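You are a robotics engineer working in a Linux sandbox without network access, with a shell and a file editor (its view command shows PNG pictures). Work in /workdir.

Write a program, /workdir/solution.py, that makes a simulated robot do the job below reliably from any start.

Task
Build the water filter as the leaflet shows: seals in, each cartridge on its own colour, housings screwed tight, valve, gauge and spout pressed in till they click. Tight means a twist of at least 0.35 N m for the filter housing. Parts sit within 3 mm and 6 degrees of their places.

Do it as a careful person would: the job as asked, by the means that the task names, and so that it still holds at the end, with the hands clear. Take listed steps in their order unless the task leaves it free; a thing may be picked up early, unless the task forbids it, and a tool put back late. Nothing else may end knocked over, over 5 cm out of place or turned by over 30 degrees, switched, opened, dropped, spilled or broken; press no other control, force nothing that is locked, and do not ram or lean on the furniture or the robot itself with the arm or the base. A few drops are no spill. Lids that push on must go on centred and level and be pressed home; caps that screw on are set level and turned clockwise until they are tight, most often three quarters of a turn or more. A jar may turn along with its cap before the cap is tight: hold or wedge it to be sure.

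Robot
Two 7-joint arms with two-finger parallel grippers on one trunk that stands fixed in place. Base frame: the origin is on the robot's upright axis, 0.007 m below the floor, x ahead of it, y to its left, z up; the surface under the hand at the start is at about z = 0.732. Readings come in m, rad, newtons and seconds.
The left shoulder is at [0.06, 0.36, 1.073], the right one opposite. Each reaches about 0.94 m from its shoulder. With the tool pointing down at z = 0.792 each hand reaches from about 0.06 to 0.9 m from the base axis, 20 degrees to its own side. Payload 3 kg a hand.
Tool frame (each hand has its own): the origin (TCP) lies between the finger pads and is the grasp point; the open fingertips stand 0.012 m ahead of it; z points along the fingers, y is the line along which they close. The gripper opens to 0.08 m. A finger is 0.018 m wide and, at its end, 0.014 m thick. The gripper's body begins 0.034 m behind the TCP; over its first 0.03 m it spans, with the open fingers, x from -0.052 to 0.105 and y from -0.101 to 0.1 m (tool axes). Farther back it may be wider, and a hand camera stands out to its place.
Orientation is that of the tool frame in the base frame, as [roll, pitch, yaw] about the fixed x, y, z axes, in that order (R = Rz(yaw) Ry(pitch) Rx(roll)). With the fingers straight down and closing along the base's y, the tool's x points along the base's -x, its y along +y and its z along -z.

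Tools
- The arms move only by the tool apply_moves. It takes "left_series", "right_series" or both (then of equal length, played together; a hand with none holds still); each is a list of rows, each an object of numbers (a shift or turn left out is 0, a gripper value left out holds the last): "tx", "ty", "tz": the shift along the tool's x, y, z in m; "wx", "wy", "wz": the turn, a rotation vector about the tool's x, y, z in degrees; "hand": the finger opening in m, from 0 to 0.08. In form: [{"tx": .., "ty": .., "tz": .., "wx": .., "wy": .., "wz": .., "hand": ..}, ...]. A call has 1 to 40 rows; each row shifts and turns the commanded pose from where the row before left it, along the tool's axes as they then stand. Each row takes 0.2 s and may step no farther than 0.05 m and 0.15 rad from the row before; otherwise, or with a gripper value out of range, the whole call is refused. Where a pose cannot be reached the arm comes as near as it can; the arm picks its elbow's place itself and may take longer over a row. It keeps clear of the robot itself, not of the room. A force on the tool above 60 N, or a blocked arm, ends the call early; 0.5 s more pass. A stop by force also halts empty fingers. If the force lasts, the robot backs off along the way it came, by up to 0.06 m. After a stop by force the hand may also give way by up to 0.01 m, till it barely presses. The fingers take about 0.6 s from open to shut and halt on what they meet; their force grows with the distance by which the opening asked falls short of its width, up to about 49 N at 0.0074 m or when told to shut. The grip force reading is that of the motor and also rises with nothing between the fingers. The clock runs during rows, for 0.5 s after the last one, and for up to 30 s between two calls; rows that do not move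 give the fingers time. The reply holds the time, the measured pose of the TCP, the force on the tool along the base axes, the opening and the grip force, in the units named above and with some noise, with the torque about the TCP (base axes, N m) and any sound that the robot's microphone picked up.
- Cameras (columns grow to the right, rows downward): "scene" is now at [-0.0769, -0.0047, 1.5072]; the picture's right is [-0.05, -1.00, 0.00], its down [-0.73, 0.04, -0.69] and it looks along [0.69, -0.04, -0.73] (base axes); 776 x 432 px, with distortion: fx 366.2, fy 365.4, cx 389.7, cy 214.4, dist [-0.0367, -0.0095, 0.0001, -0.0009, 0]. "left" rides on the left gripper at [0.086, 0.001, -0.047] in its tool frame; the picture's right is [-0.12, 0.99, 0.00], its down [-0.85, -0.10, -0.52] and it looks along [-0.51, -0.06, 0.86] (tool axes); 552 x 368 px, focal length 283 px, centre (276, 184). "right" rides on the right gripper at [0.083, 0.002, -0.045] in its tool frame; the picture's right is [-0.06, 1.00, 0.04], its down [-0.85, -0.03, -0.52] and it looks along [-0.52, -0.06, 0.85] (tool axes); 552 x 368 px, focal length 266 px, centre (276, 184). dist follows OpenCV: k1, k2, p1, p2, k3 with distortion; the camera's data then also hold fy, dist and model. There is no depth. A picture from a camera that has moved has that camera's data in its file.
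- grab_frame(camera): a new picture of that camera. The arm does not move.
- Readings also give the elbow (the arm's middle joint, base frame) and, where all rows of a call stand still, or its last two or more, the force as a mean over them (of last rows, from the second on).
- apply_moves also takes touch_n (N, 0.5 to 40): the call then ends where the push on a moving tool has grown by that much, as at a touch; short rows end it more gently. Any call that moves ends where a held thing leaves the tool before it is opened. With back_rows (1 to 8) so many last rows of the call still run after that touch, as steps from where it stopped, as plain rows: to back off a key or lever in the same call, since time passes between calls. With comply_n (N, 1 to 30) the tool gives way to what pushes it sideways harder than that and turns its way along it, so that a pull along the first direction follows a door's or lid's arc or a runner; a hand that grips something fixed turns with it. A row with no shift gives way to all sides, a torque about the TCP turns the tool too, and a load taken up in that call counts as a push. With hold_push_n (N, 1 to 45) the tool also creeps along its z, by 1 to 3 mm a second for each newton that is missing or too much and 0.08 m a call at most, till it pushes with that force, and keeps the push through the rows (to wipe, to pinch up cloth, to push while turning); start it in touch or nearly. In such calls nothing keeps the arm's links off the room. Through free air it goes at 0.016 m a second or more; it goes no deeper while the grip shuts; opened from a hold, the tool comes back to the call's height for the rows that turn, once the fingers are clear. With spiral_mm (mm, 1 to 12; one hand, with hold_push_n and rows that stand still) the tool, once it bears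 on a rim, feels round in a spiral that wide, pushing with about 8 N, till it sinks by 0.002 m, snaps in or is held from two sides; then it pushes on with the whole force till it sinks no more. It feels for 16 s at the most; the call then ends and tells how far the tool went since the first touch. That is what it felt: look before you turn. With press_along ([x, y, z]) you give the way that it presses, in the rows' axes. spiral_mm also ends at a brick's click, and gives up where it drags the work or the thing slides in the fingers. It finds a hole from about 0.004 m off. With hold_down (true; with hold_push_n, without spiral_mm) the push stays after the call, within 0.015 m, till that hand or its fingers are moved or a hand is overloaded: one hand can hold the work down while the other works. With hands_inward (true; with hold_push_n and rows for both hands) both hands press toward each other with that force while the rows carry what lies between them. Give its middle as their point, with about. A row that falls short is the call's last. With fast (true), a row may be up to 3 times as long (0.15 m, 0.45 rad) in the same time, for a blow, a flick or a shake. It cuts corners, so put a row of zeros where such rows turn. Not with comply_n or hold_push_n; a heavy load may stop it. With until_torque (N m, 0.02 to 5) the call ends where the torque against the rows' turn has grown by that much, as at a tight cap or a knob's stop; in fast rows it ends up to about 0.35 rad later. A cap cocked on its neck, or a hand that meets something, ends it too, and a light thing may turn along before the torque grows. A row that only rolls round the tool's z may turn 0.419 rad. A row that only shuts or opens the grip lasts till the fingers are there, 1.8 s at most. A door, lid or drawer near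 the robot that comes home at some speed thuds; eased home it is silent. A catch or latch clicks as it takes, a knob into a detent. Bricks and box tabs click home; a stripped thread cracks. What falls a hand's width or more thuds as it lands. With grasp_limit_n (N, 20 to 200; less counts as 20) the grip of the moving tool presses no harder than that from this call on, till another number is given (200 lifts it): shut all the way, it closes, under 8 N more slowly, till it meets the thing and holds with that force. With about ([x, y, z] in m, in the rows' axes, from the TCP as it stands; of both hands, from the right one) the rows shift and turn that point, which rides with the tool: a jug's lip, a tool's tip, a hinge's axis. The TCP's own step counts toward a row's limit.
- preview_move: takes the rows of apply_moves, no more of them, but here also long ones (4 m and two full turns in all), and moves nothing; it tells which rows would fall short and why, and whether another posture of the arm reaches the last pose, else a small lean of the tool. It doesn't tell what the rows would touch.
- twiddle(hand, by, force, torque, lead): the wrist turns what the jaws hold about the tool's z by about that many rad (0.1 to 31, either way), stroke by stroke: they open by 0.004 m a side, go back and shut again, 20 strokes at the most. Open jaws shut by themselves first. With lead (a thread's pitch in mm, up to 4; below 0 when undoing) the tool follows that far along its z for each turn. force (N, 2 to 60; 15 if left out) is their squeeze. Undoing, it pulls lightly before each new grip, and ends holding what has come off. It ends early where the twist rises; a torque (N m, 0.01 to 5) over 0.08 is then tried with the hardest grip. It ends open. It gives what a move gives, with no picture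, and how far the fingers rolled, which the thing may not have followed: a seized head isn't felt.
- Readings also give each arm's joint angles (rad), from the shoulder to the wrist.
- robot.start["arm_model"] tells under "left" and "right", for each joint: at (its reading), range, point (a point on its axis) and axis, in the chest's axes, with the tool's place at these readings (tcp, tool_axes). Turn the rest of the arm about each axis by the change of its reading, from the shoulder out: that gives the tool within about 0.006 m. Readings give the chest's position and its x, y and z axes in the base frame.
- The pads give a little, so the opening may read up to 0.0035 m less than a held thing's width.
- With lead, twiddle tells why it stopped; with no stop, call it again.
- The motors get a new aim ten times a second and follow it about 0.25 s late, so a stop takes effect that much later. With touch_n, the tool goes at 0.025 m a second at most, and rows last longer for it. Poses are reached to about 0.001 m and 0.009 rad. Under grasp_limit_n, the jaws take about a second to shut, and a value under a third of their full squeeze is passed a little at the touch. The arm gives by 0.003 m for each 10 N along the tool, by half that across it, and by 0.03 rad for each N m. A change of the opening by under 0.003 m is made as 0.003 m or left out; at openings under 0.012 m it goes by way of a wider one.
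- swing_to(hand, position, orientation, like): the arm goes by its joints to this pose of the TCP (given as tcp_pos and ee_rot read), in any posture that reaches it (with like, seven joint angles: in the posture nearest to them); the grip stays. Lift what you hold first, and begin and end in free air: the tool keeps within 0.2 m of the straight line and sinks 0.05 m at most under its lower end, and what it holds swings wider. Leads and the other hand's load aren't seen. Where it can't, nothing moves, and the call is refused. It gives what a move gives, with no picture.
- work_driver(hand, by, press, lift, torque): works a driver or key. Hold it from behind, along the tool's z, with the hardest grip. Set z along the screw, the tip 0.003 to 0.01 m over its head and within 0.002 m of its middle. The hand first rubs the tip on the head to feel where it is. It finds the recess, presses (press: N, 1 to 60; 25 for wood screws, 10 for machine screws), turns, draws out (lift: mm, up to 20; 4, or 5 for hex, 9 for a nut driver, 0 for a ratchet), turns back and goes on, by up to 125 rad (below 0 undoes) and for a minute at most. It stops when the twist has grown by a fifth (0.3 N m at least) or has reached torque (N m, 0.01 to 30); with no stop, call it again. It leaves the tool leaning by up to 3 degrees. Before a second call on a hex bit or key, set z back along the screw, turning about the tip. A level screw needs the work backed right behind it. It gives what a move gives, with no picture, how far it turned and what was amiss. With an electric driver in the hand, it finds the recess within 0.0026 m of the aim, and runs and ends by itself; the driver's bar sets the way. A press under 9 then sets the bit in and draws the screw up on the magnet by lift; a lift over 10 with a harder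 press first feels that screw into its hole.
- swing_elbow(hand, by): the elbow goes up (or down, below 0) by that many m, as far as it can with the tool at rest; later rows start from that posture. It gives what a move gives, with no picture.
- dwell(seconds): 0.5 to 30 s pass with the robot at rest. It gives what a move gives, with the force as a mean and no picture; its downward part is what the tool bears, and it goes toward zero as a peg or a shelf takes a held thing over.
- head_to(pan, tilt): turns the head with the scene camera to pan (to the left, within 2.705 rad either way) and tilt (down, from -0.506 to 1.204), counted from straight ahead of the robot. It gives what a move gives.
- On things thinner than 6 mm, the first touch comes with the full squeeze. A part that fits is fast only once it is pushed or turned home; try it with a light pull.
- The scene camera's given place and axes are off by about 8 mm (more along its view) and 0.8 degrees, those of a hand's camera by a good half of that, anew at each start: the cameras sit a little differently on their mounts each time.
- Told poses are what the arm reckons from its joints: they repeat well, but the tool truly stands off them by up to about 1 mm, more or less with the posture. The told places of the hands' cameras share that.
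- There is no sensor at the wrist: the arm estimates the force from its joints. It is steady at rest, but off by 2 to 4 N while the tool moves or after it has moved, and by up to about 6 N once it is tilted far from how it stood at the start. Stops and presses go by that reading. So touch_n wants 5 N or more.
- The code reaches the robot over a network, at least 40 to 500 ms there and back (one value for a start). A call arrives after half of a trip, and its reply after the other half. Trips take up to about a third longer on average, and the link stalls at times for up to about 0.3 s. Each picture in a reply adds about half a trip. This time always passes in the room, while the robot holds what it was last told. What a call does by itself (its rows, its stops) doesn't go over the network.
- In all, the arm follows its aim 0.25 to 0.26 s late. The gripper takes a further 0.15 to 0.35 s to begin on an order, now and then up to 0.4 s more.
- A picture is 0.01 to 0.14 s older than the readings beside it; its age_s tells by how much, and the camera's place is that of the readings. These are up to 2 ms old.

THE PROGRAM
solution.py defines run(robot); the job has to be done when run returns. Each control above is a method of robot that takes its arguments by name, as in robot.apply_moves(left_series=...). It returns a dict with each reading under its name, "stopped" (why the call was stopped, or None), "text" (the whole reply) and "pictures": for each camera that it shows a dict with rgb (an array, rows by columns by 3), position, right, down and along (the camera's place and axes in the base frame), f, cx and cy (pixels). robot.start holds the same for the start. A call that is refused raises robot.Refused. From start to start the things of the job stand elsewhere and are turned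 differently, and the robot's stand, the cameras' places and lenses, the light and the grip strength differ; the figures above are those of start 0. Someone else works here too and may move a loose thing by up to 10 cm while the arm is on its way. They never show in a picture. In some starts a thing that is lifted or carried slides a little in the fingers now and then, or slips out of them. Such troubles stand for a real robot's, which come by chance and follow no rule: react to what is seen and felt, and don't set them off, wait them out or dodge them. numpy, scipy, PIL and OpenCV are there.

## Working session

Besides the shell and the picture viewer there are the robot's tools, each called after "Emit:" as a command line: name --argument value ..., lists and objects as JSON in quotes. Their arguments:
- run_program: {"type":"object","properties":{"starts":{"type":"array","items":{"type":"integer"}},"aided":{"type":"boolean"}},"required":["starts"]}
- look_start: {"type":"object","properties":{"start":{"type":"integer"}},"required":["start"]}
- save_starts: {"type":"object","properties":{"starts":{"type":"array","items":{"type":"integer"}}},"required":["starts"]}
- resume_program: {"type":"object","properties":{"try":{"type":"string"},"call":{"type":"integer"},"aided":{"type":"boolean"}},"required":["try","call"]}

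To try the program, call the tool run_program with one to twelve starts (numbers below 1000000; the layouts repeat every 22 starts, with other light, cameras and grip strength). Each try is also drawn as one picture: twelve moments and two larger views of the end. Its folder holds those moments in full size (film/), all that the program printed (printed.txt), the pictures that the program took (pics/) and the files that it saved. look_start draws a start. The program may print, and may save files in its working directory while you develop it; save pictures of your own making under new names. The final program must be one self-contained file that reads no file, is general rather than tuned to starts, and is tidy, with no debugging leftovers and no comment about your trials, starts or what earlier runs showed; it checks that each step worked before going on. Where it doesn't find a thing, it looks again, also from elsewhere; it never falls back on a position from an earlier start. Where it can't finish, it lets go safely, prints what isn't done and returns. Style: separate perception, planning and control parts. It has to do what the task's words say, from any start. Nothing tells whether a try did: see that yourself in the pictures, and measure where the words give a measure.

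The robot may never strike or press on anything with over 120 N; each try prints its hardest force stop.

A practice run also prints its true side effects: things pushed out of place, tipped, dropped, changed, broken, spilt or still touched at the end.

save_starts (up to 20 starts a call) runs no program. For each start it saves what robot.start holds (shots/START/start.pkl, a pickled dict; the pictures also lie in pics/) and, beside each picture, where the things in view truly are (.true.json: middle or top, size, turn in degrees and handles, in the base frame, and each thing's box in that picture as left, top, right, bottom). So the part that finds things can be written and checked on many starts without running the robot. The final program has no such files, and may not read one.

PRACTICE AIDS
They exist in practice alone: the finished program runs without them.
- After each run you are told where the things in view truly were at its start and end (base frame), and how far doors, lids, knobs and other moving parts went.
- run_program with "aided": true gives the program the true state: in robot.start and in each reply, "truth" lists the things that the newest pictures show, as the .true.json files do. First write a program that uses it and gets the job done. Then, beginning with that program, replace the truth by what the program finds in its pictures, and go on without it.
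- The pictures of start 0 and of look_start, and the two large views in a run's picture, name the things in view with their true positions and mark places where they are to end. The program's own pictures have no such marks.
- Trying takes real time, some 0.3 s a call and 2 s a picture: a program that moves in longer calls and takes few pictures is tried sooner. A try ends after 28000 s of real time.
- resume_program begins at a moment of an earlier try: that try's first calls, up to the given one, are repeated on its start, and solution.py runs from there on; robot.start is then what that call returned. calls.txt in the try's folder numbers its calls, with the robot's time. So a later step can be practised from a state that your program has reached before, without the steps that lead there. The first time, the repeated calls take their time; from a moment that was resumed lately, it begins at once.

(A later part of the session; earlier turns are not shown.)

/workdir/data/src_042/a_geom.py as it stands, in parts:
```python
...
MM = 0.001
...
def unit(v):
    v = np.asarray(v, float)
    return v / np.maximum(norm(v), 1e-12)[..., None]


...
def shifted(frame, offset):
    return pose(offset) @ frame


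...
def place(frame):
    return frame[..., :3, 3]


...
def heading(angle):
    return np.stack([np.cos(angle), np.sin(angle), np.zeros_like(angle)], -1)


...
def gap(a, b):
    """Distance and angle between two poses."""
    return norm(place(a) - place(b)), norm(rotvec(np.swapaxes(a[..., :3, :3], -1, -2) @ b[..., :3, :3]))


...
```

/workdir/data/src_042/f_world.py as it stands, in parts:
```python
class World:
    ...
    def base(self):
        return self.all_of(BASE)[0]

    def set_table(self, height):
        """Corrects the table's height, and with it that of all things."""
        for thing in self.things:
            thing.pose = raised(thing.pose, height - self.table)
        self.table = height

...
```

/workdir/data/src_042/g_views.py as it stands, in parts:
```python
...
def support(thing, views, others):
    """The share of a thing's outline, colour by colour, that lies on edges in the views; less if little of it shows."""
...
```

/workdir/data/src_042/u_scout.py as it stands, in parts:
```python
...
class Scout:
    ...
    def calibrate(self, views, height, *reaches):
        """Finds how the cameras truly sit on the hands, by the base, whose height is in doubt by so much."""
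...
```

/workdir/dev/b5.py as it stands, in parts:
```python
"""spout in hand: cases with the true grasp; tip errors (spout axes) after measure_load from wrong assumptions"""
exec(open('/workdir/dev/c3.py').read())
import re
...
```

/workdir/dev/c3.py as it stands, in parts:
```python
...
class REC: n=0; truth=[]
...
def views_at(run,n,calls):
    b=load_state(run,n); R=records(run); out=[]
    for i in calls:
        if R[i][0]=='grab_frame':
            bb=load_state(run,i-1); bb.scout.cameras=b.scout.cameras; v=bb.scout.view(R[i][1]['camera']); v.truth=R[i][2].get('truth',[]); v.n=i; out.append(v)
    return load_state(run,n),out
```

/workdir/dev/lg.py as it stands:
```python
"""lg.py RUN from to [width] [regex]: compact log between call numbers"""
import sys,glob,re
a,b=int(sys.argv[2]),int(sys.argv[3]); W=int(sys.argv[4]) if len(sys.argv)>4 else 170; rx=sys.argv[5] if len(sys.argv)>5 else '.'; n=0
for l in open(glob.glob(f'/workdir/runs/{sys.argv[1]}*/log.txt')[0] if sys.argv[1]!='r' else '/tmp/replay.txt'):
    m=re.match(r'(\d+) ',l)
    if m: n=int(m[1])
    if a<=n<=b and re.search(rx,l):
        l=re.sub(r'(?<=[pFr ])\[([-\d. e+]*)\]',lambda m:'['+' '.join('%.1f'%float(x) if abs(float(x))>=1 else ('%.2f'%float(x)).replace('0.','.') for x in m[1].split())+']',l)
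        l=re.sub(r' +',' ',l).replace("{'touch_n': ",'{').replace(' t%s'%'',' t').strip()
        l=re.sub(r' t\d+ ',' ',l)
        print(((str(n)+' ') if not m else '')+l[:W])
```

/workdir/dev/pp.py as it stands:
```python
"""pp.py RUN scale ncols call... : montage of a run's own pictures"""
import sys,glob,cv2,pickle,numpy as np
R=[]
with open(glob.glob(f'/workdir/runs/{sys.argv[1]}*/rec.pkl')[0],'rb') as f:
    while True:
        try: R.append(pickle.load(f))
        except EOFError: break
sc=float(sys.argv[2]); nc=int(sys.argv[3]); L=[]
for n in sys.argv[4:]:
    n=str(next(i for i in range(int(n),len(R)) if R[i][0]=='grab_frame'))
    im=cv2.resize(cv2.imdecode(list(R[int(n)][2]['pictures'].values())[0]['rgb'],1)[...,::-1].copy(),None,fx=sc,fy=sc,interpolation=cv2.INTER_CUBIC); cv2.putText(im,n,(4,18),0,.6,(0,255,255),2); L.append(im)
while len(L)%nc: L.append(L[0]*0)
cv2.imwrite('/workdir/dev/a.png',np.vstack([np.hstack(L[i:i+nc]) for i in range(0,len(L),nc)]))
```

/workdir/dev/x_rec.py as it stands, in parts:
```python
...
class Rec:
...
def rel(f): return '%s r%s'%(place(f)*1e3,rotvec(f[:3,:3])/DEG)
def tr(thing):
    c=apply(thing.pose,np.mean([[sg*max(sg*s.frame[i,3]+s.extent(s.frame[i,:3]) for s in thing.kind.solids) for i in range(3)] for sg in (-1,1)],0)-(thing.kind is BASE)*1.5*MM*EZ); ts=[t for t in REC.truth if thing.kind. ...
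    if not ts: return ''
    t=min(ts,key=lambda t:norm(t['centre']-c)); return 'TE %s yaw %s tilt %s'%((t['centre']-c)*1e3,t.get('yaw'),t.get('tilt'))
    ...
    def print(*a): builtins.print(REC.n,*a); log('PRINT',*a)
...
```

View /workdir/runs/042_start79/film.png

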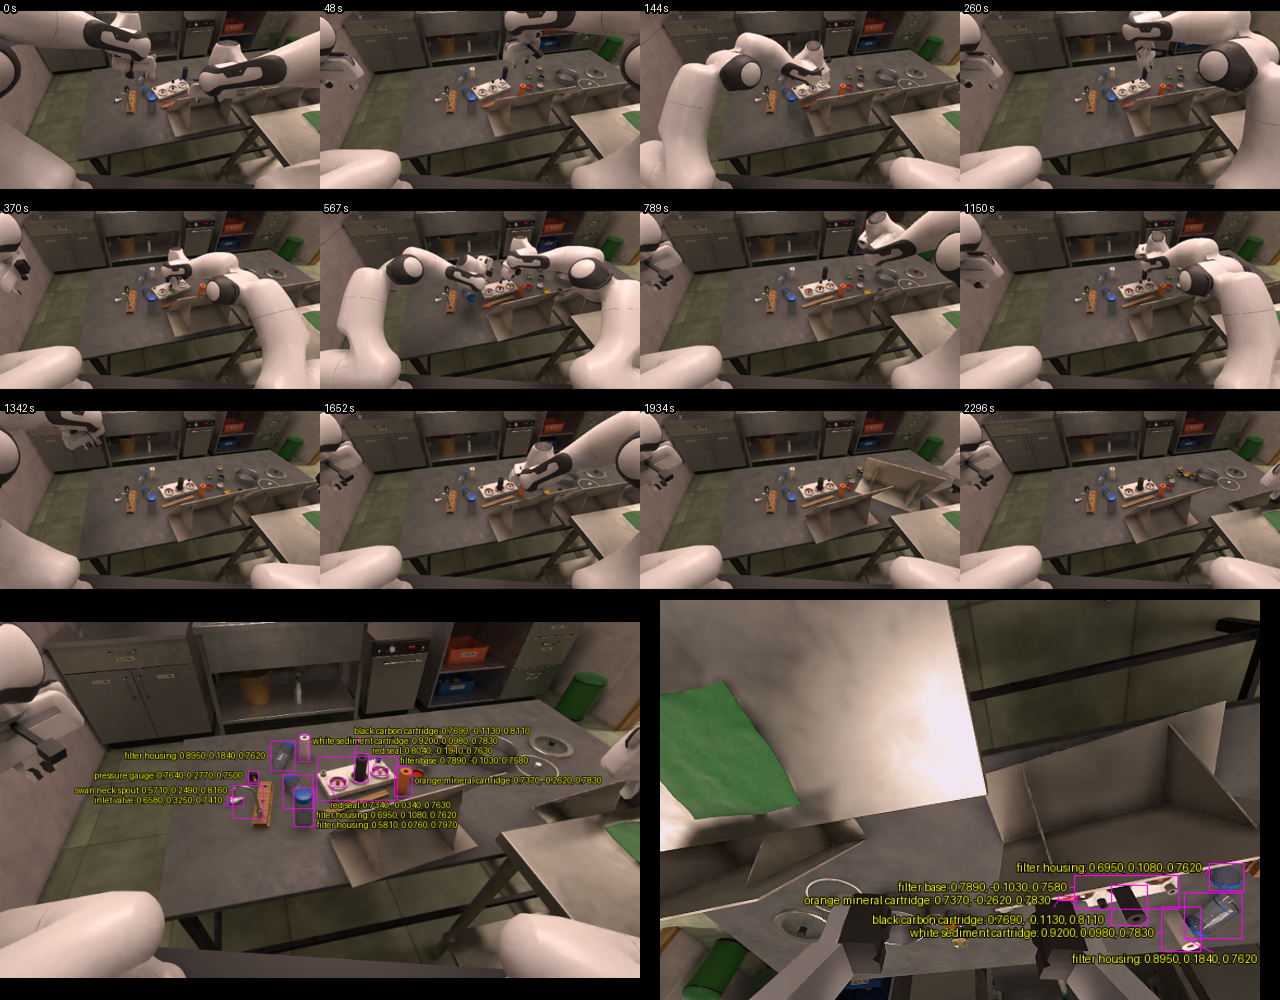

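```bash
cd /workdir && python dev/lg.py 042_start79 1 56 170 '^\d+ (pic|[lr] )' | sed 's/F\[.*w[0-9.]* //' | cut -c1-110; python dev/pp.py 042_start79 0.5 4 $(grep -E '^[0-9]+ pic' runs/042_start79/log.txt | awk '$1<47{print $1}')
```

```text
1 l rows1 p[534.7 148.2 1089.7] F[-.60 -.20 -1.7] T[-0.01 -0.02 0.16] w79.9
2 r rows3 p[440.6 -203.4 1090.6] F[1.3 -1.7 -1.6] T[0.28 0.39 0. ] w79.9
3 r swing p[299.9 -500.1 1170.1] q[-0.06 -0.98 -0.31 2.57 -0.26 1.52 -0.22]
4 l swing p[591.8 346.2 1118.7] q[ 0.17 -0.03 -0.08 1.98 -0.2 1.28 -0.29]
5 l swing p[577.8 554.7 1071.2] q[ 0.39 0.27 -0.62 1.81 -0.42 1.48 -0.97]
6 pic left
7 l swing p[539.4 437.0 1107.7] q[ 0.48 0.06 -0.56 1.88 -0.19 1.64 -0.5 ]
8 l swing p[487.4 321.0 1071.2] q[ 0.55 0.09 -0.48 1.94 0.04 1.79 -0.02]
9 pic left
10 l swing p[636.8 324.1 1196.3] q[ 0.35 -0.13 -0.29 1.98 0.02 0.99 -1.59]
11 l swing p[762.5 318.3 1071.0] q[ 0.1 0.25 -0.04 2.02 0. 0.2 -3.15]
12 pic left
13 l swing p[762.5 57.9 1071.3] q[ 0.47 0.43 -0.07 1.7 -0.5 0.43 -2.4 ]
14 pic left
15 l swing p[647.8 39.8 1110.1] q[ 0.45 0.3 0.13 1.6 -0.34 1.18 -1.23]
16 l swing p[477.2 34.4 1071.1] q[ 0.41 0.42 0.36 1.5 -0.19 1.93 -0.07]
17 pic left
18 l swing p[300.4 500.0 1170.3] q[-0.07 -0.97 -0.31 2.57 -0.26 1.52 -0.23]
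19 r swing p[521.0 -630.4 1071.1] q[-0.37 -0.22 -0.2 2.52 -0.69 0.28 -2.28]
20 pic right
21 r swing p[516.6 -479.6 1115.2] q[-0.13 -0.43 -0.03 2.52 -0.64 0.76 -1.66]
22 r swing p[449.9 -358.1 1071.7] q[ 0.09 -0.39 0.17 2.52 -0.58 1.25 -1.04]
23 pic right
24 r swing p[606.3 -327.2 1123.9] q[ 0. -0.19 0.1 2.26 -0.31 0.77 -2.09]
25 r swing p[758.3 -400.4 1071.6] q[-0.22 0.24 0.17 2. -0.03 0.27 -3.15]
26 pic right
27 r swing p[758.8 -140.0 1071.3] q[-0.12 0.38 0.47 1.8 -0.76 0.49 -2.24]
28 pic right
29 r swing p[575.3 -165.1 1103.6] q[ 0.03 0.12 0.35 1.81 -0.05 1.42 -0.25]
30 r swing p[491.6 -139.5 1071.0] q[0.06 0.19 0.33 1.82 0.18 1.73 0.42]
31 pic right
32 r swing p[765.8 -140.7 897.2] q[ 0.06 0.77 0.25 1.43 0.13 0.9 -1.38]
33 pic right
34 r swing p[727.8 -24.0 915.2] q[ 0.35 0.76 0.14 1.38 -0.1 0.95 1.42]
35 pic right
36 r swing p[775.5 -56.4 924.1] q[ 0.27 0.76 0.19 1.4 -0.36 0.76 -2.48]
37 pic right
38 r swing p[618.3 -391.1 1158.9] q[ 0.03 -0.09 -0.02 1.99 -0.25 1.12 -2.01]
39 r swing p[299.5 -499.8 1175.3] q[-0.24 -0.93 -0.19 2.56 -0.15 1.51 -1.55]
40 l swing p[594.1 332.5 1133.3] q[ 0.08 -0.11 -0.04 2.05 0.03 1.15 -0.26]
41 l swing p[714.9 24.5 888.6] q[ 0.19 0.74 0.27 1.54 0.31 0.76 -0.28]
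42 pic left
43 l swing p[791.7 1.3 909.2] q[ 0.26 0.88 0.25 1.3 0.09 0.62 -2.65]
44 pic left
45 l swing p[738.6 -79.8 918.5] q[ 0.34 0.83 0.3 1.4 -0.57 0.53 -3.14]
46 pic left
47 r grip 16 p[299.9 -500.0 1174.9] F[-1.6 .10 -.90] T[ 0.05 -0.02 0.03] w16.1
48 l swing p[645.8 344.1 1154.2] q[ 0.06 -0.05 0.04 1.99 -0.36 1. -2.35]
49 l swing p[300.1 499.4 1171.6] q[-0.25 -0.94 -0.19 2.57 -0.15 1.5 -1.55]
50 r swing p[567.6 -406.7 1115.6] q[-0.02 -0.15 -0.03 2.13 -0.14 1.16 -2.06]
51 r swing p[704.1 -146.8 868.8] q[ 0.18 0.64 0.15 1.69 -0.13 0.82 -2.57]
52 r swing p[704.0 -146.6 818.9] q[ 0.19 0.73 0.15 1.68 -0.15 0.74 -2.56]
53 pic right
54 r rows5 {8.0} p[706.1 -146.3 763.3] 5 (right hand): F changed by as much as was asked; the commanded pose n
55 r rows4 {8.0} p[706.2 -146.4 763.3] 4 (right hand): F changed by as much as was asked; the commanded pose n
56 r grip 22 p[706.1 -146.4 763.2] F[.10 -.10 -.90] T[-0.07 0.36 0.09] w22.1
```

View /workdir/dev/a.png

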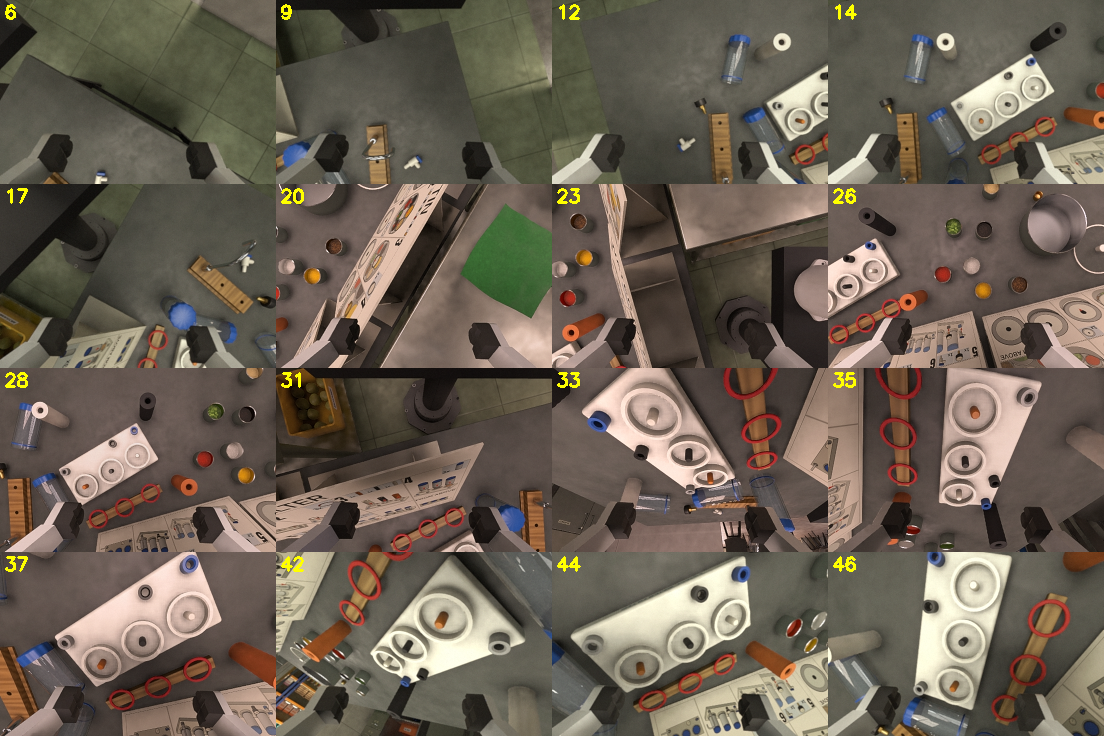

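```bash
cd /workdir && cat src/h_search.py
```

```text
PROBES = 32
COCKED = [np.eye(4), *pose(axes=rotation(8 * DEG * heading(circle(8))))]
UNLIKELY, DOUBTFUL, LIKELY, CERTAIN = 0.05, 0.14, 0.28, 0.5


def score_of(pair):
    return pair[0]


class Grid:
    """Square cells over a part of the table."""

    def __init__(self, low, high, step):
        self.low, self.step = np.array(low[:2]), step
        self.shape = tuple(int(count) + 1 for count in (np.array(high[:2]) - self.low) / step)

    def cells(self, points):
        cells = np.clip(np.round((points[..., :2] - self.low) / self.step), 0, np.array(self.shape) - 1).astype(int)
        return cells[..., 0], cells[..., 1]

    def points(self, height):
        x, y = np.indices(self.shape) * self.step + self.low[:, None, None]
        return np.stack([x, y, np.full(self.shape, height)], -1)


def leaflet_probes():
    """Points on both sides of the foot and of the two flanks of a leaflet's board."""
    along, up = np.linspace(-0.19, 0.19, 16)[:, None] * EX, np.linspace(0.023, 0.207, 9)[:, None] * EZ
    return [("paper", 2.0, apply(BOARD, along + 0.023 * EZ), apply(BOARD, along) - 0.018 * EY)] + [
        ("paper", 1.0, apply(BOARD, up + side * 0.195 * EX), apply(BOARD, up + side * 0.225 * EX)) for side in (-1, 1)]


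@cache
def probes(kind, rest):
    """For each colour of a resting thing: its weight, points within it and points just beside it."""
    if kind is LEAFLET:
        return leaflet_probes()
    frame, half = kind.rests[rest], kind.reach + 3 * kind.grain
    cells, solids = Grid((-half, -half), (half, half), kind.grain / 3).points(0), Thing(kind, frame).looks
    tops, feet = (np.array([side - side * solid.first_hit(apply(inverse(frame), cells + side * EZ), -side * frame[2, :3])
                            for solid in solids]) for side in (1, -1))
    uppermost = np.where(np.isfinite(tops.max(0)), tops.argmax(0), -1)
    groups = []
    for colour in sorted({solid.colour for solid in solids}):
        patch = np.isin(uppermost, [index for index, solid in enumerate(solids) if solid.colour == colour])
        depth = ndimage.distance_transform_edt(patch)
        if depth.max() < 2:
            continue
        distance, nearest = ndimage.distance_transform_edt(~patch, return_indices=True)
        sets = []
        for zone in (depth >= min(depth.max(), 2), (distance >= 3) & (distance <= 5)):
            chosen = np.random.default_rng(0).permutation(np.argwhere(zone))[:PROBES].T
            owners = tuple(nearest[:, chosen[0], chosen[1]])
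            top, foot = (heights[(uppermost[owners], *owners)] for heights in (tops, feet))
            shares = np.resize((0.95, 0.5, 0.95, 0.25), len(top))
            sets.append(cells[tuple(chosen)] + (foot + shares * (top - foot))[:, None] * EZ)
        groups.append((colour, patch.sum() ** 0.25, *sets))
    return groups


class Search:
    """Looks over a part of the table for resting things, by the colours that all views agree on."""

    def __init__(self, views, world, low, high):
        self.views, self.world, self.low, self.high = views, world, low, high
        self.scenes = [view.scene(world.things) for view in views]

    def layers(self, grid, colour, height, alone=False):
        """For each view, how much it shows a colour at each cell of a level grid and whether it shows the cell at all.

        Nothing shows before a known thing that may look the same.
        """
        points = grid.points(height).astype(np.float32)
        distinct = ~np.isin(COLOURS, ("paper", colour, "white" if colour in ("table", "paper", "metal") else ""))
        distinct[COLOURS.index("table")] = True
        for view, (depths, behind) in zip(self.views, self.scenes):
            flat = view.flattened(np.dstack([view.colours[colour], depths * distinct[behind]]), grid, height)
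            ahead = points @ view.pose[:3, 2].astype(np.float32) - np.float32(place(view.pose) @ view.pose[:3, 2])
            yield flat[..., 0], flat[..., 1] > np.maximum(ahead - 0.006, 8 if alone else 0.01)

    def agreement(self, grid, colour, height):
        values, seen = map(np.array, zip(*self.layers(grid, colour, height)))
        count = seen.sum(0, dtype=np.float32)
        if colour == "table":
            value = (values * seen).max(0) * ramp(count, -0.5, min(len(self.views), 2))
        else:
            value = np.exp((np.log(values + 0.08) * seen).sum(0) / np.maximum(count, 1)) - 0.08
        trust = count / (count + 0.7)
        return np.dstack([value * trust, trust])

    def candidates(self, kind, rests):
        """The likeliest poses of a kind, among the given ways in which it may rest."""
        grid, found = Grid(self.low, self.high, kind.grain), []
        rim, (lines, columns) = int(1.5 * kind.reach / grid.step) + 5, grid.shape

        @cache
        def layer(colour, level):
            return np.pad(self.agreement(grid, colour, self.world.table + 2 * grid.step * level), ((rim,), (rim,), (0,)))

        def mean(colour, points, yaw, unseen):
            total = np.zeros(grid.shape + (2,), np.float32)
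            for line, column, level in np.round(points @ about(EZ, yaw).T / grid.step / (1, 1, 2) + (rim, rim, 0)).astype(int):
                total += layer(colour, level)[line:line + lines, column:column + columns]
            return (total[..., 0] + unseen * 0.15 * len(points)) / (total[..., 1] + 0.15 * len(points))

        on_top = ramp(mean("table", 1.4 * kind.reach * heading(circle(PROBES)), 0, 0), *((0, 0.25) if kind is LEAFLET else (0.2, 0.65)))
        for index in rests:
            rest = kind.rests[index]
            yaws = circle(1 if kind.round and abs(rest[2, 2]) > 0.99 else min(int(3 * kind.reach / grid.step), 72))
            groups = probes(kind, index)
            scores = np.array([sum(weight * np.log(np.maximum(mean(colour, inner, yaw, 0) - mean(colour, outer, yaw, 0.3), 0) + 0.1)
                                   for colour, weight, inner, outer in groups) for yaw in yaws], np.float32)
            scores = (np.exp(scores / sum(group[1] for group in groups)) - 0.1) * on_top
            apart = int(0.6 * kind.reach / grid.step) | 1
            tops = ndimage.maximum_filter(scores, (len(yaws) // 4 | 1, apart, apart), mode=("wrap", "nearest", "nearest"))
            peaks = np.argwhere((scores == tops) & (scores > 0.06))
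            for rank, peak in enumerate(sorted(map(tuple, peaks), key=lambda peak: -scores[peak])[:20]):
                frame = flat_pose(*(grid.low + grid.step * np.array(peak[1:])), self.world.table, yaws[peak[0]]) @ rest
                found.append((scores[peak] / (3 + rank + 2 * index), scores[peak], Thing(kind, frame)))
        return [guess[1:] for guess in sorted(found, key=score_of, reverse=True)]

    def sift(self, guesses):
        """Of the first guesses those that stand clear of the known things, each slid into place, the best first."""
        known = self.world.things
        free = itertools.islice((guess for guess in guesses if not any(map(guess[1].overlaps, known))), 20)
        found = [(score if thing.kind is LEAFLET else score ** 0.5 * slide(thing, self.views, known, thing.kind.reach / 20, (8, 8, 0)),
                  thing) for score, thing in free]
        return sorted(found, key=score_of, reverse=True)

    def best(self, guesses, **doubt):
        """Fits the first guesses, and gives the best with its credit."""
        known, best = self.world.things, (0.0, 0.0, None)
        for score, thing in guesses[:5]:
            reach = min(0.2 * thing.kind.reach, 0.025)
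            for share in (1, 0.5):
                fit_resting(thing, self.views, known, share * reach, shift=1.5 * reach / MM, **doubt)
            if not any(map(thing.overlaps, known)):
                trust = credit(thing, self.views, known)
                best = max(best, (trust * np.sqrt(score), trust, thing), key=score_of)
            if best[1] > CERTAIN:
                break
        return best[1:]

    def find(self, kind):
        """The best supported resting thing of a kind that is not known yet, with its credit."""
        result = self.best(self.sift(self.candidates(kind, range(min(kind.usual, len(kind.rests))))))
        if result[0] < LIKELY and len(kind.rests) > kind.usual:
            trust, thing = self.best(self.sift(self.candidates(kind, range(kind.usual, len(kind.rests)))))
            result = max(result, (0.6 * trust, thing), key=score_of)
        return result

    def in_block(self):
        """The spout as it stands in its block, with its credit, which counts double since chrome shows faintly."""
        frames = [frame for block in self.world.all_of(BLOCK) for frame in block.pose @ SPOUT_IN_BLOCK]
        trust, spout = self.best([(1, Thing(SPOUT, frame)) for frame in frames], tilt=3)
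        return 2 * trust, spout

    def patches(self, kind, count):
        """The points in space round which the views agree best on a kind's most telling colour."""
        grid, balls = Grid(self.low, self.high, 3 * MM), kind.mark.balls()
        size = (balls[:, :3].std(0).max() + balls[:, 3].mean() / 2) / grid.step
        volume = np.dstack([self.agreement(grid, kind.mark.colour, self.world.table + level * grid.step)[..., 0] for level in range(34)])
        volume = ndimage.gaussian_filter(volume ** 2, size, mode="constant") - ndimage.gaussian_filter(volume ** 2, 2 * size)
        peaks = np.argwhere((volume == ndimage.maximum_filter(volume, 9)) & (volume > 0.1 * volume.max()))
        return [(*grid.low, self.world.table) + grid.step * peak for peak in peaks[np.argsort(-volume[tuple(peaks.T)])[:count]]]

    def settle(self, things):
        """Fits guesses that may lie any way, and gives the best with its credit."""
        known, found = self.world.things, [(0.0, None)]
        for thing in things:
            for share in (0.2, 0.1):
                fit([Unknown(thing, 5, 20)], self.views, known, share * thing.kind.reach)
            if thing.kind.lowest(thing.pose) > self.world.table - 3 * MM and not any(map(thing.overlaps, known)):
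                found.append((credit(thing, self.views, known), thing))
        return max(found, key=score_of)

    def scattered(self, kind):
        """Guesses at a thing that lies any way round the patches of its colour, each slid into place, the best first."""
        turns, guesses = pose(axes=Rotation.random(200 if kind.round else 600, random_state=0).as_matrix()), []
        if len(kind.solids) == 1:
            turns = turns[turns[:, 2, 2] > 0]
        for point, turn in itertools.product(self.patches(kind, 2), turns):
            thing = Thing(kind, pose(point) @ turn @ pose(-kind.mark.balls()[:, :3].mean(0)))
            if -8 * MM < kind.lowest(thing.pose) - self.world.table < COLLAR_TOP + 8 * MM:
                guesses.append((slide(thing, self.views, self.world.things, kind.reach / 14, (2, 2, 2)), thing))
        return sorted(guesses, key=score_of, reverse=True)

    def tumbled(self, kind):
        """The best supported thing of a kind in any pose, lying on or leaning against something, with its credit."""
        guesses = self.sift(self.candidates(kind, range(kind.usual, len(kind.rests)))) if kind is SPOUT else self.scattered(kind)
        trust, best = self.settle(thing for _, thing in guesses[:20])
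        shakes = pose(kind.middle, rotation(np.random.default_rng(0).normal(0, (0.15, 0.15, 0.6), (12, 3)))) @ pose(-kind.middle)
        return max((trust, best), self.settle(Thing(kind, best.pose @ shake) for shake in shakes if best), key=score_of)

    def in_seat(self, seat):
        """The part that best fits the views in a seat, at any depth, turned any way or cocked, with its credit."""
        known, kind, found = self.world.things, seat.kind, []
        heights = spread((seat.loose - seat.home) / 2, 5 * MM) + (seat.loose + seat.home) / 2
        for height, turn in itertools.product(heights, COCKED if kind is HOUSING else turned(EZ, circle(1 if kind.round else 12))):
            part = Thing(kind, seat.frame(self.world.base, height) @ turn)
            fit([on_table(part, 1.5, 20, 6, 8)], self.views, known)
            found.append((credit(part, self.views, known) * (kind is SEAL or seat.holds(self.world.base, part, 2)), part))
        return max(found, key=score_of)

    def clutter(self):
        """Where something stands that has no model."""
        grid = Grid(self.low, self.high, 5 * MM)
        shares = []
        for colour in ("table", "paper"):
            values, seen = map(np.array, zip(*self.layers(grid, colour, self.world.table + 0.03, alone=True)))
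            shares.append(((values * seen).sum(0) + 0.2 * (colour == "table")) / (seen.sum(0) + 0.2))
        taken, points = shares[0] < 0.55, grid.points(self.world.table + 0.015)
        for thing in self.world.things:
            taken &= thing.kind.distance(apply(inverse(thing.pose), points)) > 0.014
        taken = ndimage.binary_opening(ndimage.binary_closing(taken, iterations=2), iterations=3)
        wide = ndimage.binary_opening(taken, iterations=13)
        tall = ndimage.binary_opening(taken & (shares[1] > 0.3), iterations=7)
        return Clutter(grid, {0.04: taken & ~wide, 0.14: tall})


class Clutter:
    """Upright blocks of given heights over cells of a grid."""

    def __init__(self, grid, blocks):
        self.grid = grid
        self.gaps = {height: ndimage.distance_transform_edt(~cells) * grid.step - 8 * MM
                     for height, cells in blocks.items() if cells.any()}

    def distance(self, points, height):
        cells = self.grid.cells(points)
        return np.min([np.maximum(gaps[cells], height - top) for top, gaps in self.gaps.items()], axis=0, initial=np.inf)
```

```bash
cd /workdir/dev && cat > t1.py <<'E'
exec(open('/workdir/dev/c3.py').read())
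run='042_start79'
b,views=views_at(run,45,range(1,47)); sc=b.scout; w=b.world; REC.truth=views[-1].truth
def rep(tag): print(tag,[rel(c.pose) for c in sc.cameras.values()],'%.4f'%w.table,tr(w.base),np.array([support(w.base,[v],w.things) for v in views]))
rep('start')
for reaches in [(6,3),(3,2),(6,3),(10,6,3),(10,6,3)]:
    views=sc.calibrate(views,12,*reaches); rep(reaches)
print([ (v.focal,v.centre) for v in views[-4:-2]])
E
OMP_NUM_THREADS=1 python t1.py
```

```text
start ['[-0.55 -1.06  0.53] r[0.08 0.18 0.3 ]', '[-7.5   1.79 -0.54] r[-0.2  -0.09 -0.2 ]'] 0.7350 TE [ 3.06 -6.71 -1.22] yaw 121.0 tilt 0 [0.   0.   0.66 0.66 0.21 0.   0.1  0.72 0.75 0.32 0.19 0.15 0.65 0.15 0.63 0.27]
(6, 3) ['[-0.55 -1.06  0.53] r[0.08 0.18 0.3 ]', '[-7.5   1.79 -0.54] r[-0.2  -0.09 -0.2 ]'] 0.7343 TE [ 2.89 -6.91 -0.6 ] yaw 121.0 tilt 0 [0.   0.   0.65 0.66 0.2  0.   0.1  0.72 0.75 0.31 0.2  0.15 0.66 0.15 0.67 0.27]
(3, 2) ['[-0.55 -1.06  0.53] r[0.08 0.18 0.3 ]', '[-7.5   1.79 -0.54] r[-0.2  -0.09 -0.2 ]'] 0.7343 TE [ 2.9  -6.91 -0.57] yaw 121.0 tilt 0 [0.   0.   0.65 0.66 0.2  0.   0.1  0.72 0.75 0.31 0.2  0.15 0.66 0.15 0.67 0.27]
(6, 3) ['[-0.55 -1.06  0.53] r[0.08 0.18 0.3 ]', '[-7.5   1.79 -0.54] r[-0.2  -0.09 -0.2 ]'] 0.7343 TE [ 2.89 -6.91 -0.6 ] yaw 121.0 tilt 0 [0.   0.   0.65 0.66 0.2  0.   0.1  0.72 0.75 0.31 0.2  0.15 0.66 0.15 0.67 0.27]
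(10, 6, 3) ['[-0.55 -1.06  0.53] r[0.08 0.18 0.3 ]', '[-7.5   1.79 -0.54] r[-0.2  -0.09 -0.2 ]'] 0.7343 TE [ 2.89 -6.91 -0.59] yaw 121.0 tilt 0 [0.   0.   0.65 0.66 0.2  0.   0.1  0.72 0.75 0.31 0.2  0.15 0.66 0.15 0.67 0.27]
(10, 6, 3) ['[-0.55 -1.06  0.53] r[0.08 0.18 0.3 ]', '[-7.5   1.79 -0.54] r[-0.2  -0.09 -0.2 ]'] 0.7343 TE [ 2.9  -6.91 -0.59] yaw 121.0 tilt 0 [0.   0.   0.65 0.67 0.2  0.   0.1  0.72 0.75 0.31 0.2  0.15 0.66 0.15 0.67 0.27]
[(271.2, array([275.5, 183.5])), (282.2, array([275.5, 183.5]))]
```

```bash
cd /workdir/dev && sed -i 's/    return load_state(run,n),out/    c=b.scout.cameras; b=load_state(run,n); b.scout.cameras=c; return b,out/' c3.py && OMP_NUM_THREADS=1 python t1.py
```

```text
start ['[-0.55 -1.06  0.53] r[0.08 0.18 0.3 ]', '[-7.5   1.79 -0.54] r[-0.2  -0.09 -0.2 ]'] 0.7350 TE [ 3.06 -6.71 -1.22] yaw 121.0 tilt 0 [0.   0.   0.66 0.66 0.21 0.   0.1  0.72 0.75 0.32 0.19 0.15 0.65 0.15 0.63 0.27]
(6, 3) ['[ 2.05 -3.2   1.58] r[0.04 0.05 0.33]', '[-5.   -0.31  2.79] r[-0.32 -0.15 -0.15]'] 0.7323 TE [ 1.52 -4.49  1.43] yaw 121.0 tilt 0 [0.   0.   0.67 0.66 0.22 0.   0.09 0.71 0.74 0.34 0.27 0.2  0.75 0.19 0.7  0.27]
(3, 2) ['[ 2.45 -3.57  1.8 ] r[0.01 0.05 0.31]', '[-4.45 -0.69  3.01] r[-0.34 -0.16 -0.15]'] 0.7322 TE [ 1.34 -4.05  1.58] yaw 121.0 tilt 0 [0.   0.   0.67 0.66 0.18 0.   0.09 0.71 0.74 0.32 0.28 0.21 0.75 0.2  0.7  0.26]
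(6, 3) ['[ 7.34 -4.77  1.77] r[0.01 0.07 0.22]', '[-0.58 -0.16  1.48] r[ 0.03 -0.09 -0.26]'] 0.7335 TE [-0.38  0.39  0.26] yaw 121.0 tilt 0 [0.   0.   0.66 0.67 0.3  0.   0.   0.72 0.75 0.47 0.71 0.75 0.74 0.69 0.69 0.68]
(10, 6, 3) ['[ 7.39 -4.81  1.72] r[-0.01  0.06  0.22]', '[-0.56 -0.1   1.42] r[ 0.04 -0.1  -0.25]'] 0.7335 TE [-0.37  0.38  0.23] yaw 121.0 tilt 0 [0.   0.   0.66 0.67 0.31 0.   0.   0.72 0.75 0.47 0.71 0.75 0.74 0.69 0.69 0.68]
(10, 6, 3) ['[ 7.4  -4.82  1.72] r[-0.01  0.06  0.22]', '[-0.56 -0.1   1.43] r[ 0.04 -0.1  -0.25]'] 0.7335 TE [-0.37  0.38  0.23] yaw 121.0 tilt 0 [0.   0.   0.66 0.67 0.31 0.   0.   0.72 0.75 0.47 0.72 0.75 0.74 0.68 0.69 0.68]
[(271.2, array([275.5, 183.5])), (282.2, array([275.5, 183.5]))]
```

```bash
cd /workdir/dev && cat > t1.py <<'E'
exec(open('/workdir/dev/c3.py').read())
import time
rng=np.random.default_rng(0)
for run in A:
    n=next(int(l.split()[0]) for l in os.popen(f"python /workdir/dev/lg.py {run} 1 100 60 cams").read().splitlines()[5:])
    b,views=views_at(run,n-1,range(1,n+1)); sc=b.scout; w=b.world; REC.truth=views[-1].truth
    views=sc.calibrate(views,12,15,10,6,6,3); good=(w.base.pose,[c.pose for c in sc.cameras.values()],w.table)
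    print(run,[place(c.pose)*1e3 for c in sc.cameras.values()],tr(w.base),np.array([support(w.base,[v],w.things) for v in views[10:]]))
    for sched in [(6,3),(12,6,3),(16,10,6,3),(25,15,8,3)]:
        out=[]; rng=np.random.default_rng(0); t0=time.time()
        for k in range(6):
            w.set_table(good[2]); w.base.pose=shifted(good[0],9*MM*heading(rng.uniform(0,7)))
            for c,p in zip(sc.cameras.values(),good[1]): c.pose=shifted(p,9*MM*unit(rng.normal(size=3)))
            sc.calibrate(views,12,*sched); out.append(max(gap(c.pose,p)[0] for c,p in zip(sc.cameras.values(),good[1]))*1e3)
        print('  ',sched,np.array(out),'%.1fs'%((time.time()-t0)/6))
E
export OMP_NUM_THREADS=1; python t1.py 042_start79 042_start78 042_start81 > /tmp/o1.txt 2>&1 & python t1.py 042_start83 042_start85 042_start82 > /tmp/o2.txt 2>&1; wait; cat /tmp/o1.txt /tmp/o2.txt
```

```text
042_start79 [array([ 7.26, -4.66,  1.72]), array([-0.62, -0.03,  1.38])] TE [-0.38  0.39  0.19] yaw 121.0 tilt 0 [0.72 0.75 0.74 0.69 0.69 0.68]
   (6, 3) [4.5  9.68 9.08 7.16 8.94 7.33] 0.9s
   (12, 6, 3) [0.08 0.28 0.11 0.13 0.29 0.26] 1.5s
   (16, 10, 6, 3) [0.08 0.29 0.12 0.14 0.28 0.27] 2.1s
   (25, 15, 8, 3) [0.09 0.29 0.12 0.13 0.28 0.27] 2.4s
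042_start78 [array([-1.07,  2.02,  1.6 ]), array([ 2.61, -0.47, -2.37])] TE [-0.63 -0.14  0.95] yaw -93.0 tilt 0 [0.69 0.71 0.74 0.74 0.7  0.74]
   (6, 3) [ 6.22  4.16  7.85  5.78 10.36  3.54] 0.7s
   (12, 6, 3) [0.13 0.17 0.13 0.07 0.12 0.16] 1.2s
   (16, 10, 6, 3) [0.13 0.17 0.13 0.08 0.11 0.16] 1.7s
   (25, 15, 8, 3) [0.13 0.17 0.13 0.07 0.12 0.16] 2.0s
042_start81 [array([ 1.13,  3.07, -4.17]), array([ 3.51, -2.19, -4.08])] TE [-0.07  0.3   0.39] yaw 18.0 tilt 0 [0.77 0.72 0.73 0.72 0.74 0.69]
   (6, 3) [7.31 4.72 9.68 6.52 8.1  6.88] 0.9s
   (12, 6, 3) [0.09 0.4  0.1  0.2  0.2  0.39] 1.4s
   (16, 10, 6, 3) [0.09 0.4  0.11 0.2  0.2  0.39] 2.1s
   (25, 15, 8, 3) [0.09 0.4  0.11 0.2  0.19 0.39] 2.4s
042_start83 [array([2.  , 0.02, 9.06]), array([ 4.89, -4.78, -6.22])] TE [ 0.3  -0.8   1.01] yaw -84.0 tilt 0 [0.75 0.73 0.73 0.75 0.78 0.75]
   (6, 3) [6.11 8.12 8.12 6.48 9.89 3.56] 1.0s
   (12, 6, 3) [0.04 0.1  0.1  0.05 0.08 0.09] 1.6s
   (16, 10, 6, 3) [0.05 0.09 0.09 0.05 0.08 0.09] 2.3s
   (25, 15, 8, 3) [0.04 0.09 0.1  0.05 0.08 0.09] 2.6s
042_start85 [array([-4.02, -0.95,  2.28]), array([ 0.91, -1.53,  3.88])] TE [ 0.1  -0.2   1.28] yaw 118.0 tilt 0 [0.73 0.72 0.73 0.64 0.72 0.66]
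   (6, 3) [ 5.52 10.05 12.45  9.23 10.68 10.46] 1.0s
   (12, 6, 3) [1.07 0.87 0.14 0.44 0.46 0.48] 1.5s
   (16, 10, 6, 3) [1.1  0.84 0.1  0.45 0.48 0.49] 2.2s
   (25, 15, 8, 3) [1.12 0.88 0.14 0.44 0.41 0.49] 2.6s
042_start82 [array([-2.88, -5.88, -3.53]), array([-2.06, -2.25, -1.86])] TE [0.15 1.55 3.31] yaw 3.0 tilt 0 [0.73 0.8  0.74 0.67 0.6  0.67]
   (6, 3) [9.85 7.41 9.52 2.97 6.93 5.83] 0.8s
   (12, 6, 3) [0.17 0.6  0.47 0.37 0.62 0.46] 1.4s
   (16, 10, 6, 3) [0.17 0.6  0.48 0.37 0.63 0.46] 2.0s
   (25, 15, 8, 3) [0.17 0.6  0.48 0.37 0.62 0.46] 2.3s
```

```bash
cd /workdir && for r in runs/04[012]_start* runs/03[3-9]_start*; do echo -n "$(basename $r): "; grep -m8 'found leaflet' $r/log.txt | awk '{printf "%s(%s %s) ",$3,$4,$5}' | sed 's/\[//g; s/\.[0-9] / /g; s/\.[0-9])/)/g'; echo; done | cut -c1-150; python dev/lg.py 042_start79 434 442 220 '^\d+ (pic|[lr] )';  python dev/lg.py 042_start79 724 728 220 '^\d+ (pic|[lr] )'; python dev/lg.py 042_start79 962 965 220 '^\d+ (pic|[lr] )'
```

```text
040_start12: 0.62(944.87 -68.92) 0.64(970.37 503.53) 0.71(941.05 -69.59) 0.67(968.61 503) 0.68(941.72 -68.57) 0.82(967.79 504.33) 0.65(941.04 -70.15) 
040_start17: 0.77(976 220) 0.65(855.95 779.97) 0.55(976.58 220.43) 0.55(855.77 780.02) 0.55(976.42 220.13) 0.74(855.48 780.45) 0.61(976 220.43) 0.76(8
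040_start4: 0.79( 999.66) 0.65(1110.93 308.72) 0.52( 999) 0.62(1111 309.15) 0.57( 999.64) 0.20(1109.06 351.26) 0.41(1111.97 306.95) 0.67( 999.94) 
041_start1: 0.79(968.43 139.65) 0.23(990.53 682.12) 0.23(990.53 682.12) 0.74(968.12 141.04) 0.27(992.23 685.29) 0.27(992.31 685.29) 0.67(967.98 140.35
041_start12: 0.59(941.71 -69.11) 0.64(969 503.85) 0.74(941.52 -70.14) 0.67(968.37 504.14) 0.70(942.03 -69.69) 0.43(1077.15 385.49) 0.43(1077.15 385.49
041_start17: 0.77(976 220.46) 0.65(855.18 780.06) 0.55(976.55 220.59) 0.54(855.22 779.99) 0.81(977.17 220.23) 0.81(854.71 780.09) 
041_start2: 0.79(928.22 152.26) 0.57(1035.28 691.22) 0.50(928.22 151.88) 0.32(1061.45 897.55) 0.32(1031.58 743.87) 0.62(928.41 152.11) 0.55(1034.12 69
041_start3: 0.87( 970.93) 0.77(1094.96 300.94) 0.66( 970) 0.78(1095.06 300.76) 0.73( 970.81) 0.69(1094.87 300.89) 0.79( 971.14) 0.64(1094.86 300.51) 
041_start4: 0.78( 999.74) 0.63(1111.53 308) 0.43( 999.29) 0.61(1111.23 309.28) 0.51( 998.87) 0.60(1113.15 315.91) 0.60( 998.65) 0.47(1112.15 308.89) 
042_start72: 0.69( 929.97) 0.55(1059 394.69) 0.48( 929.26) 0.54(1056.46 395.92) 
042_start78: 0.68(943. -69.38) 0.58(969.29 502.61) 0.68(941.72 -69.84) 0.61(969.37 502.88) 0.67(941.52 -69.38) 0.59(969.41 503.08) 
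042_start79: 0.21( 541.42) 0.21( 541.42) 0.21( 541.42) 0.21( 541.42) 0.23( 540.07) 0.23( 540.07) 0.24( 540.08) 0.24( 540.08) 
042_start81: 0.78(942.66 28.57) 0.67(911.43 588.48) 0.59(942.53 28.14) 0.54(911.68 587.84) 0.67(943.14 28) 0.61(912.44 588.26) 0.66(942.69 27.68) 0.58
042_start82: 0.70( 351) 0.62( 369.24) 0.63( 351.44) 0.56( 369.34) 
042_start83: 0.80(978.23 221.57) 0.85(855.17 781) 0.53(976.84 221.43) 0.63(855.19 781.51) 0.72(978.88 221) 0.67(855.01 781.46) 0.77(977.05 221.71) 0.6
042_start85: 0.66( 464.44) 0.58( 559.23) 0.64( 464.65) 0.59( 559) 0.52( 464.69) 0.18( 570.59) 0.19( 570.62) 0.53( 464.85) 
042_start87: 0.82(901.13 98.29) 0.73(929.41 583.86) 0.73(898.64 98.52) 0.68(926.65 583.68) 
033_start22: 0.82(1020.92 126.39) 0.68(1057.59 593.39) 0.63(1020.68 126.35) 0.66(1057.83 593.19) 0.57(1020.71 125.85) 0.73(1058.68 591.85) 
033_start23: 0.81(969.06 141.79) 0.25(1042.67 629.77) 0.78(969.92 140.47) 0.78(1006.08 648.45) 0.71(968.94 139.87) 0.76(1006.31 650.12) 0.77(969.13 14
033_start25: 0.70( 971.19) 0.67(1105.08 297.58) 0.64( 971) 0.76(1097.68 299.09) 
033_start26: 0.86( 999.41) 0.75(1110 310.09) 0.62(1111.36 309.54) 0.39( 998) 0.62( 998.57) 0.52(1110.53 309.15) 0.50( 998.45) 0.19(1108 347.53) 
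034_start16: 0.52( 349.26) 0.57( 375.14) 0.70( 352.64) 0.67( 371.64) 0.54( 352.75) 0.58( 370.91) 0.52( 352.51) 0.48( 372.22) 
034_start7: 0.78( 395.77) 0.39( 401.95) 0.39( 401.95) 0.67( 396.37) 0.40( 299.14) 0.40( 299.16) 0.70( 396.17) 0.29( 388.09) 
036_start9: 
037_start5: 0.73(977 39) 0.70(910.06 599.79) 0.60(909.99 600.06) 0.47(977.17 38.68) 0.53(977.17 38.66) 0.73(978.06 39) 0.76(909.78 599) 0.69(977.29 38
037_start9: 0.68( 388.57) 0.73( 389.19) 0.56( 388.65) 0.69( 389.) 0.50( 387.77) 0.64( 388.82) 0.58( 387.93) 0.60( 389.38) 
038_start10: 0.70(1001.81 87.26) 0.70(1002.88 587) 0.55(1001.66 86.91) 0.67(1002.83 587.66) 0.77(1002 87.27) 0.70(1003.76 587.38) 0.60(1002.39 87.54) 
038_start13: 0.54( 541.61) 0.45( 635.02) 0.45( 635.02) 0.50( 541.66) 0.31( 663.47) 0.31( 663.46) 0.49( 541.56) 0.11( 654.) 
038_start19: 0.54( 465.77) 0.48( 559.46) 0.48( 559.46) 0.44( 466.42) 0.45( 561.24) 0.48( 561.24) 
038_start31: 0.75( 389.54) 0.57( 389.52) 0.59( 388.96) 0.53( 389.37) 0.50( 388.87) 0.46( 388.51) 0.46( 388.52) 
038_start6: 0.74( 929) 0.69(1058.33 393.61) 0.50( 929.44) 0.61(1058.95 393.81) 0.54( 929.79) 0.28(1112.23 504.61) 0.28(1112.23 504.61) 0.63( 929.56) 
038_start8: 0.40( 420.96) 0.26( 424.32) 0.26( 424.32) 0.50( 420.67) 0.26( 423.49) 0.28( 423.48) 0.46( 420.08) 0.33( 425.87) 
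039_start11: 0.57(934 142) 0.76(906.58 690.62) 0.76(906 690.85) 0.49(935.28 142.03) 0.51(935.29 142.03) 0.51(935.16 142.21) 0.29(905.68 737.49) 0.41(9
039_start12: 0.60(941.92 -68.77) 0.57(968.67 503.23) 0.71(941.58 -68.93) 0.61(967.96 503) 0.75(942.44 -68.23) 0.70(971.66 504.22) 0.75(943.06 -67.81) 
039_start14: 0.55(950.47 -5) 0.70(928.99 566.68) 0.60(929.27 567.55) 0.49(951.63 -5.16) 0.50(951.63 -5.15) 0.73(951.68 -5.02) 0.57(929.37 567.04) 
039_start15: 0.81(941.87 29.67) 0.69(909.72 589.08) 0.61(941.57 29.29) 0.59(910.03 588.58) 0.72(942.36 29.44) 0.61(911.36 590) 
039_start17: 0.76(976.23 220.36) 0.68(855.72 780.02) 0.55(976.74 220.52) 0.57(855.48 780.01) 0.71(976.84 220.74) 0.74(855.05 781.95) 0.70(976.34 220.6
039_start19: 0.54( 465.35) 0.49( 559.83) 0.49( 559.83) 0.46( 466.23) 0.46( 561.11) 0.49( 561.12) 
039_start20: 0.55( 341.85) 0.53( 398.66) 0.65( 342.11) 0.53( 399.36) 
039_start21: 0.77(898.45 98.25) 0.72(927.66 584.76) 0.66(898.48 98) 0.72(927.73 584.64) 
434 l swing p[299.9 499.8 1172.2] F[-.70 -.60 .30] T[ 0.07 -0.14 0.18] w12.0 ['hardest press of base, trunk or arm so far: 68 N'] q[-0.25 -0.94 -0.19 2.57 -0.15 1.5 -1.55]
435 r swing p[522.5 -562.4 1058.0] F[-1.0 -1.3 -1.0] T[0.12 0.25 0.2 ] w68.6 ['hardest press of base, trunk or arm so far: 68 N'] q[-0.2 -0.27 -0.25 2.54 0.68 0.5 1.31]
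436 pic right
437 r swing p[440.3 -366.4 1067.9] F[-2.0 -.70 -3.0] T[-0.03 -0.06 -0.01] w68.6 ['hardest press of base, trunk or arm so far: 68 N'] q[-0.04 -0.39 -0.06 2.46 0.18 1.27 0.68]
438 pic right
439 r swing p[700.9 -394.5 1052.8] F[.00 -1.8 -.80] T[-0.01 0.38 0.11] w68.6 ['hardest press of base, trunk or arm so far: 68 N'] q[-0.01 0.12 -0. 2.17 0.96 0.27 1.44]
440 pic right
441 r swing p[643.1 -486.2 998.6] F[1.2 -2.2 -.30] T[0.25 0.46 0.22] w68.6 ['hardest press of base, trunk or arm so far: 68 N', 'stopped (right hand): F passed its limit at 180 N (the readings are from after the stop); t
442 r swing p[704.9 -125.8 966.9] F[1.3 -1.6 -1.0] T[0.05 0.45 0.13] w68.6 ['hardest press of base, trunk or arm so far: 68 N'] q[0.12 0.4 0.22 1.95 0.74 0.46 1.21]
724 r swing p[578.7 -780.2 1130.8] F[-3.3 1.8 -3.7] T[-0.33 -0.17 0.16] w47.3 ['hardest press of base, trunk or arm so far: 68 N'] q[-0.24 0.18 -0.33 1.85 -0.81 0.89 -1.65]
725 r swing p[446.3 -499.5 944.3] F[.40 1.4 -1.3] T[-0.19 0.12 0.09] w47.3 ['hardest press of base, trunk or arm so far: 68 N'] q[-0.13 -0.04 -0.22 2.42 -0. 1.09 -0.36]
726 pic right
727 r swing p[522.0 -542.7 1010.5] F[-.40 -1.4 -2.2] T[ 0.11 0.15 -0.08] w47.3 ['hardest press of base, trunk or arm so far: 68 N'] q[-0.14 0.03 -0.23 2.16 0.01 1.16 -1.47]
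728 r swing p[554.5 -566.1 979.0] F[.60 -1.7 -2.3] T[ 0.23 0.21 -0.17] w47.3 ['hardest press of base, trunk or arm so far: 68 N', 'stopped (right hand): F passed its limit at 79 N (the readings are from after the stop); 
962 r swing p[517.7 -533.3 921.2] F[1.7 -1.6 -2.8] T[0.17 0.36 0.28] w47.3 ['hardest press of base, trunk or arm so far: 68 N'] q[-0.26 0.59 -0.18 1.66 0.19 1.81 0.41]
963 pic right
964 r swing p[319.9 -721.5 990.4] F[2.6 -1.4 -1.2] T[0.23 0.63 0.43] w47.3 ['hardest press of base, trunk or arm so far: 68 N'] q[-0.65 0.33 -0.5 1.92 0.43 1.8 0.46]
965 r swing p[335.0 -647.0 906.3] F[2.7 -1.2 1.6] T[-0.26 0.63 0.52] w47.3 ['hardest press of base, trunk or arm so far: 68 N', 'stopped (right hand): F passed its limit at 179 N (the readings are from after the stop); tgrep: runs/036_start9/log.txt: No such file or directory
```

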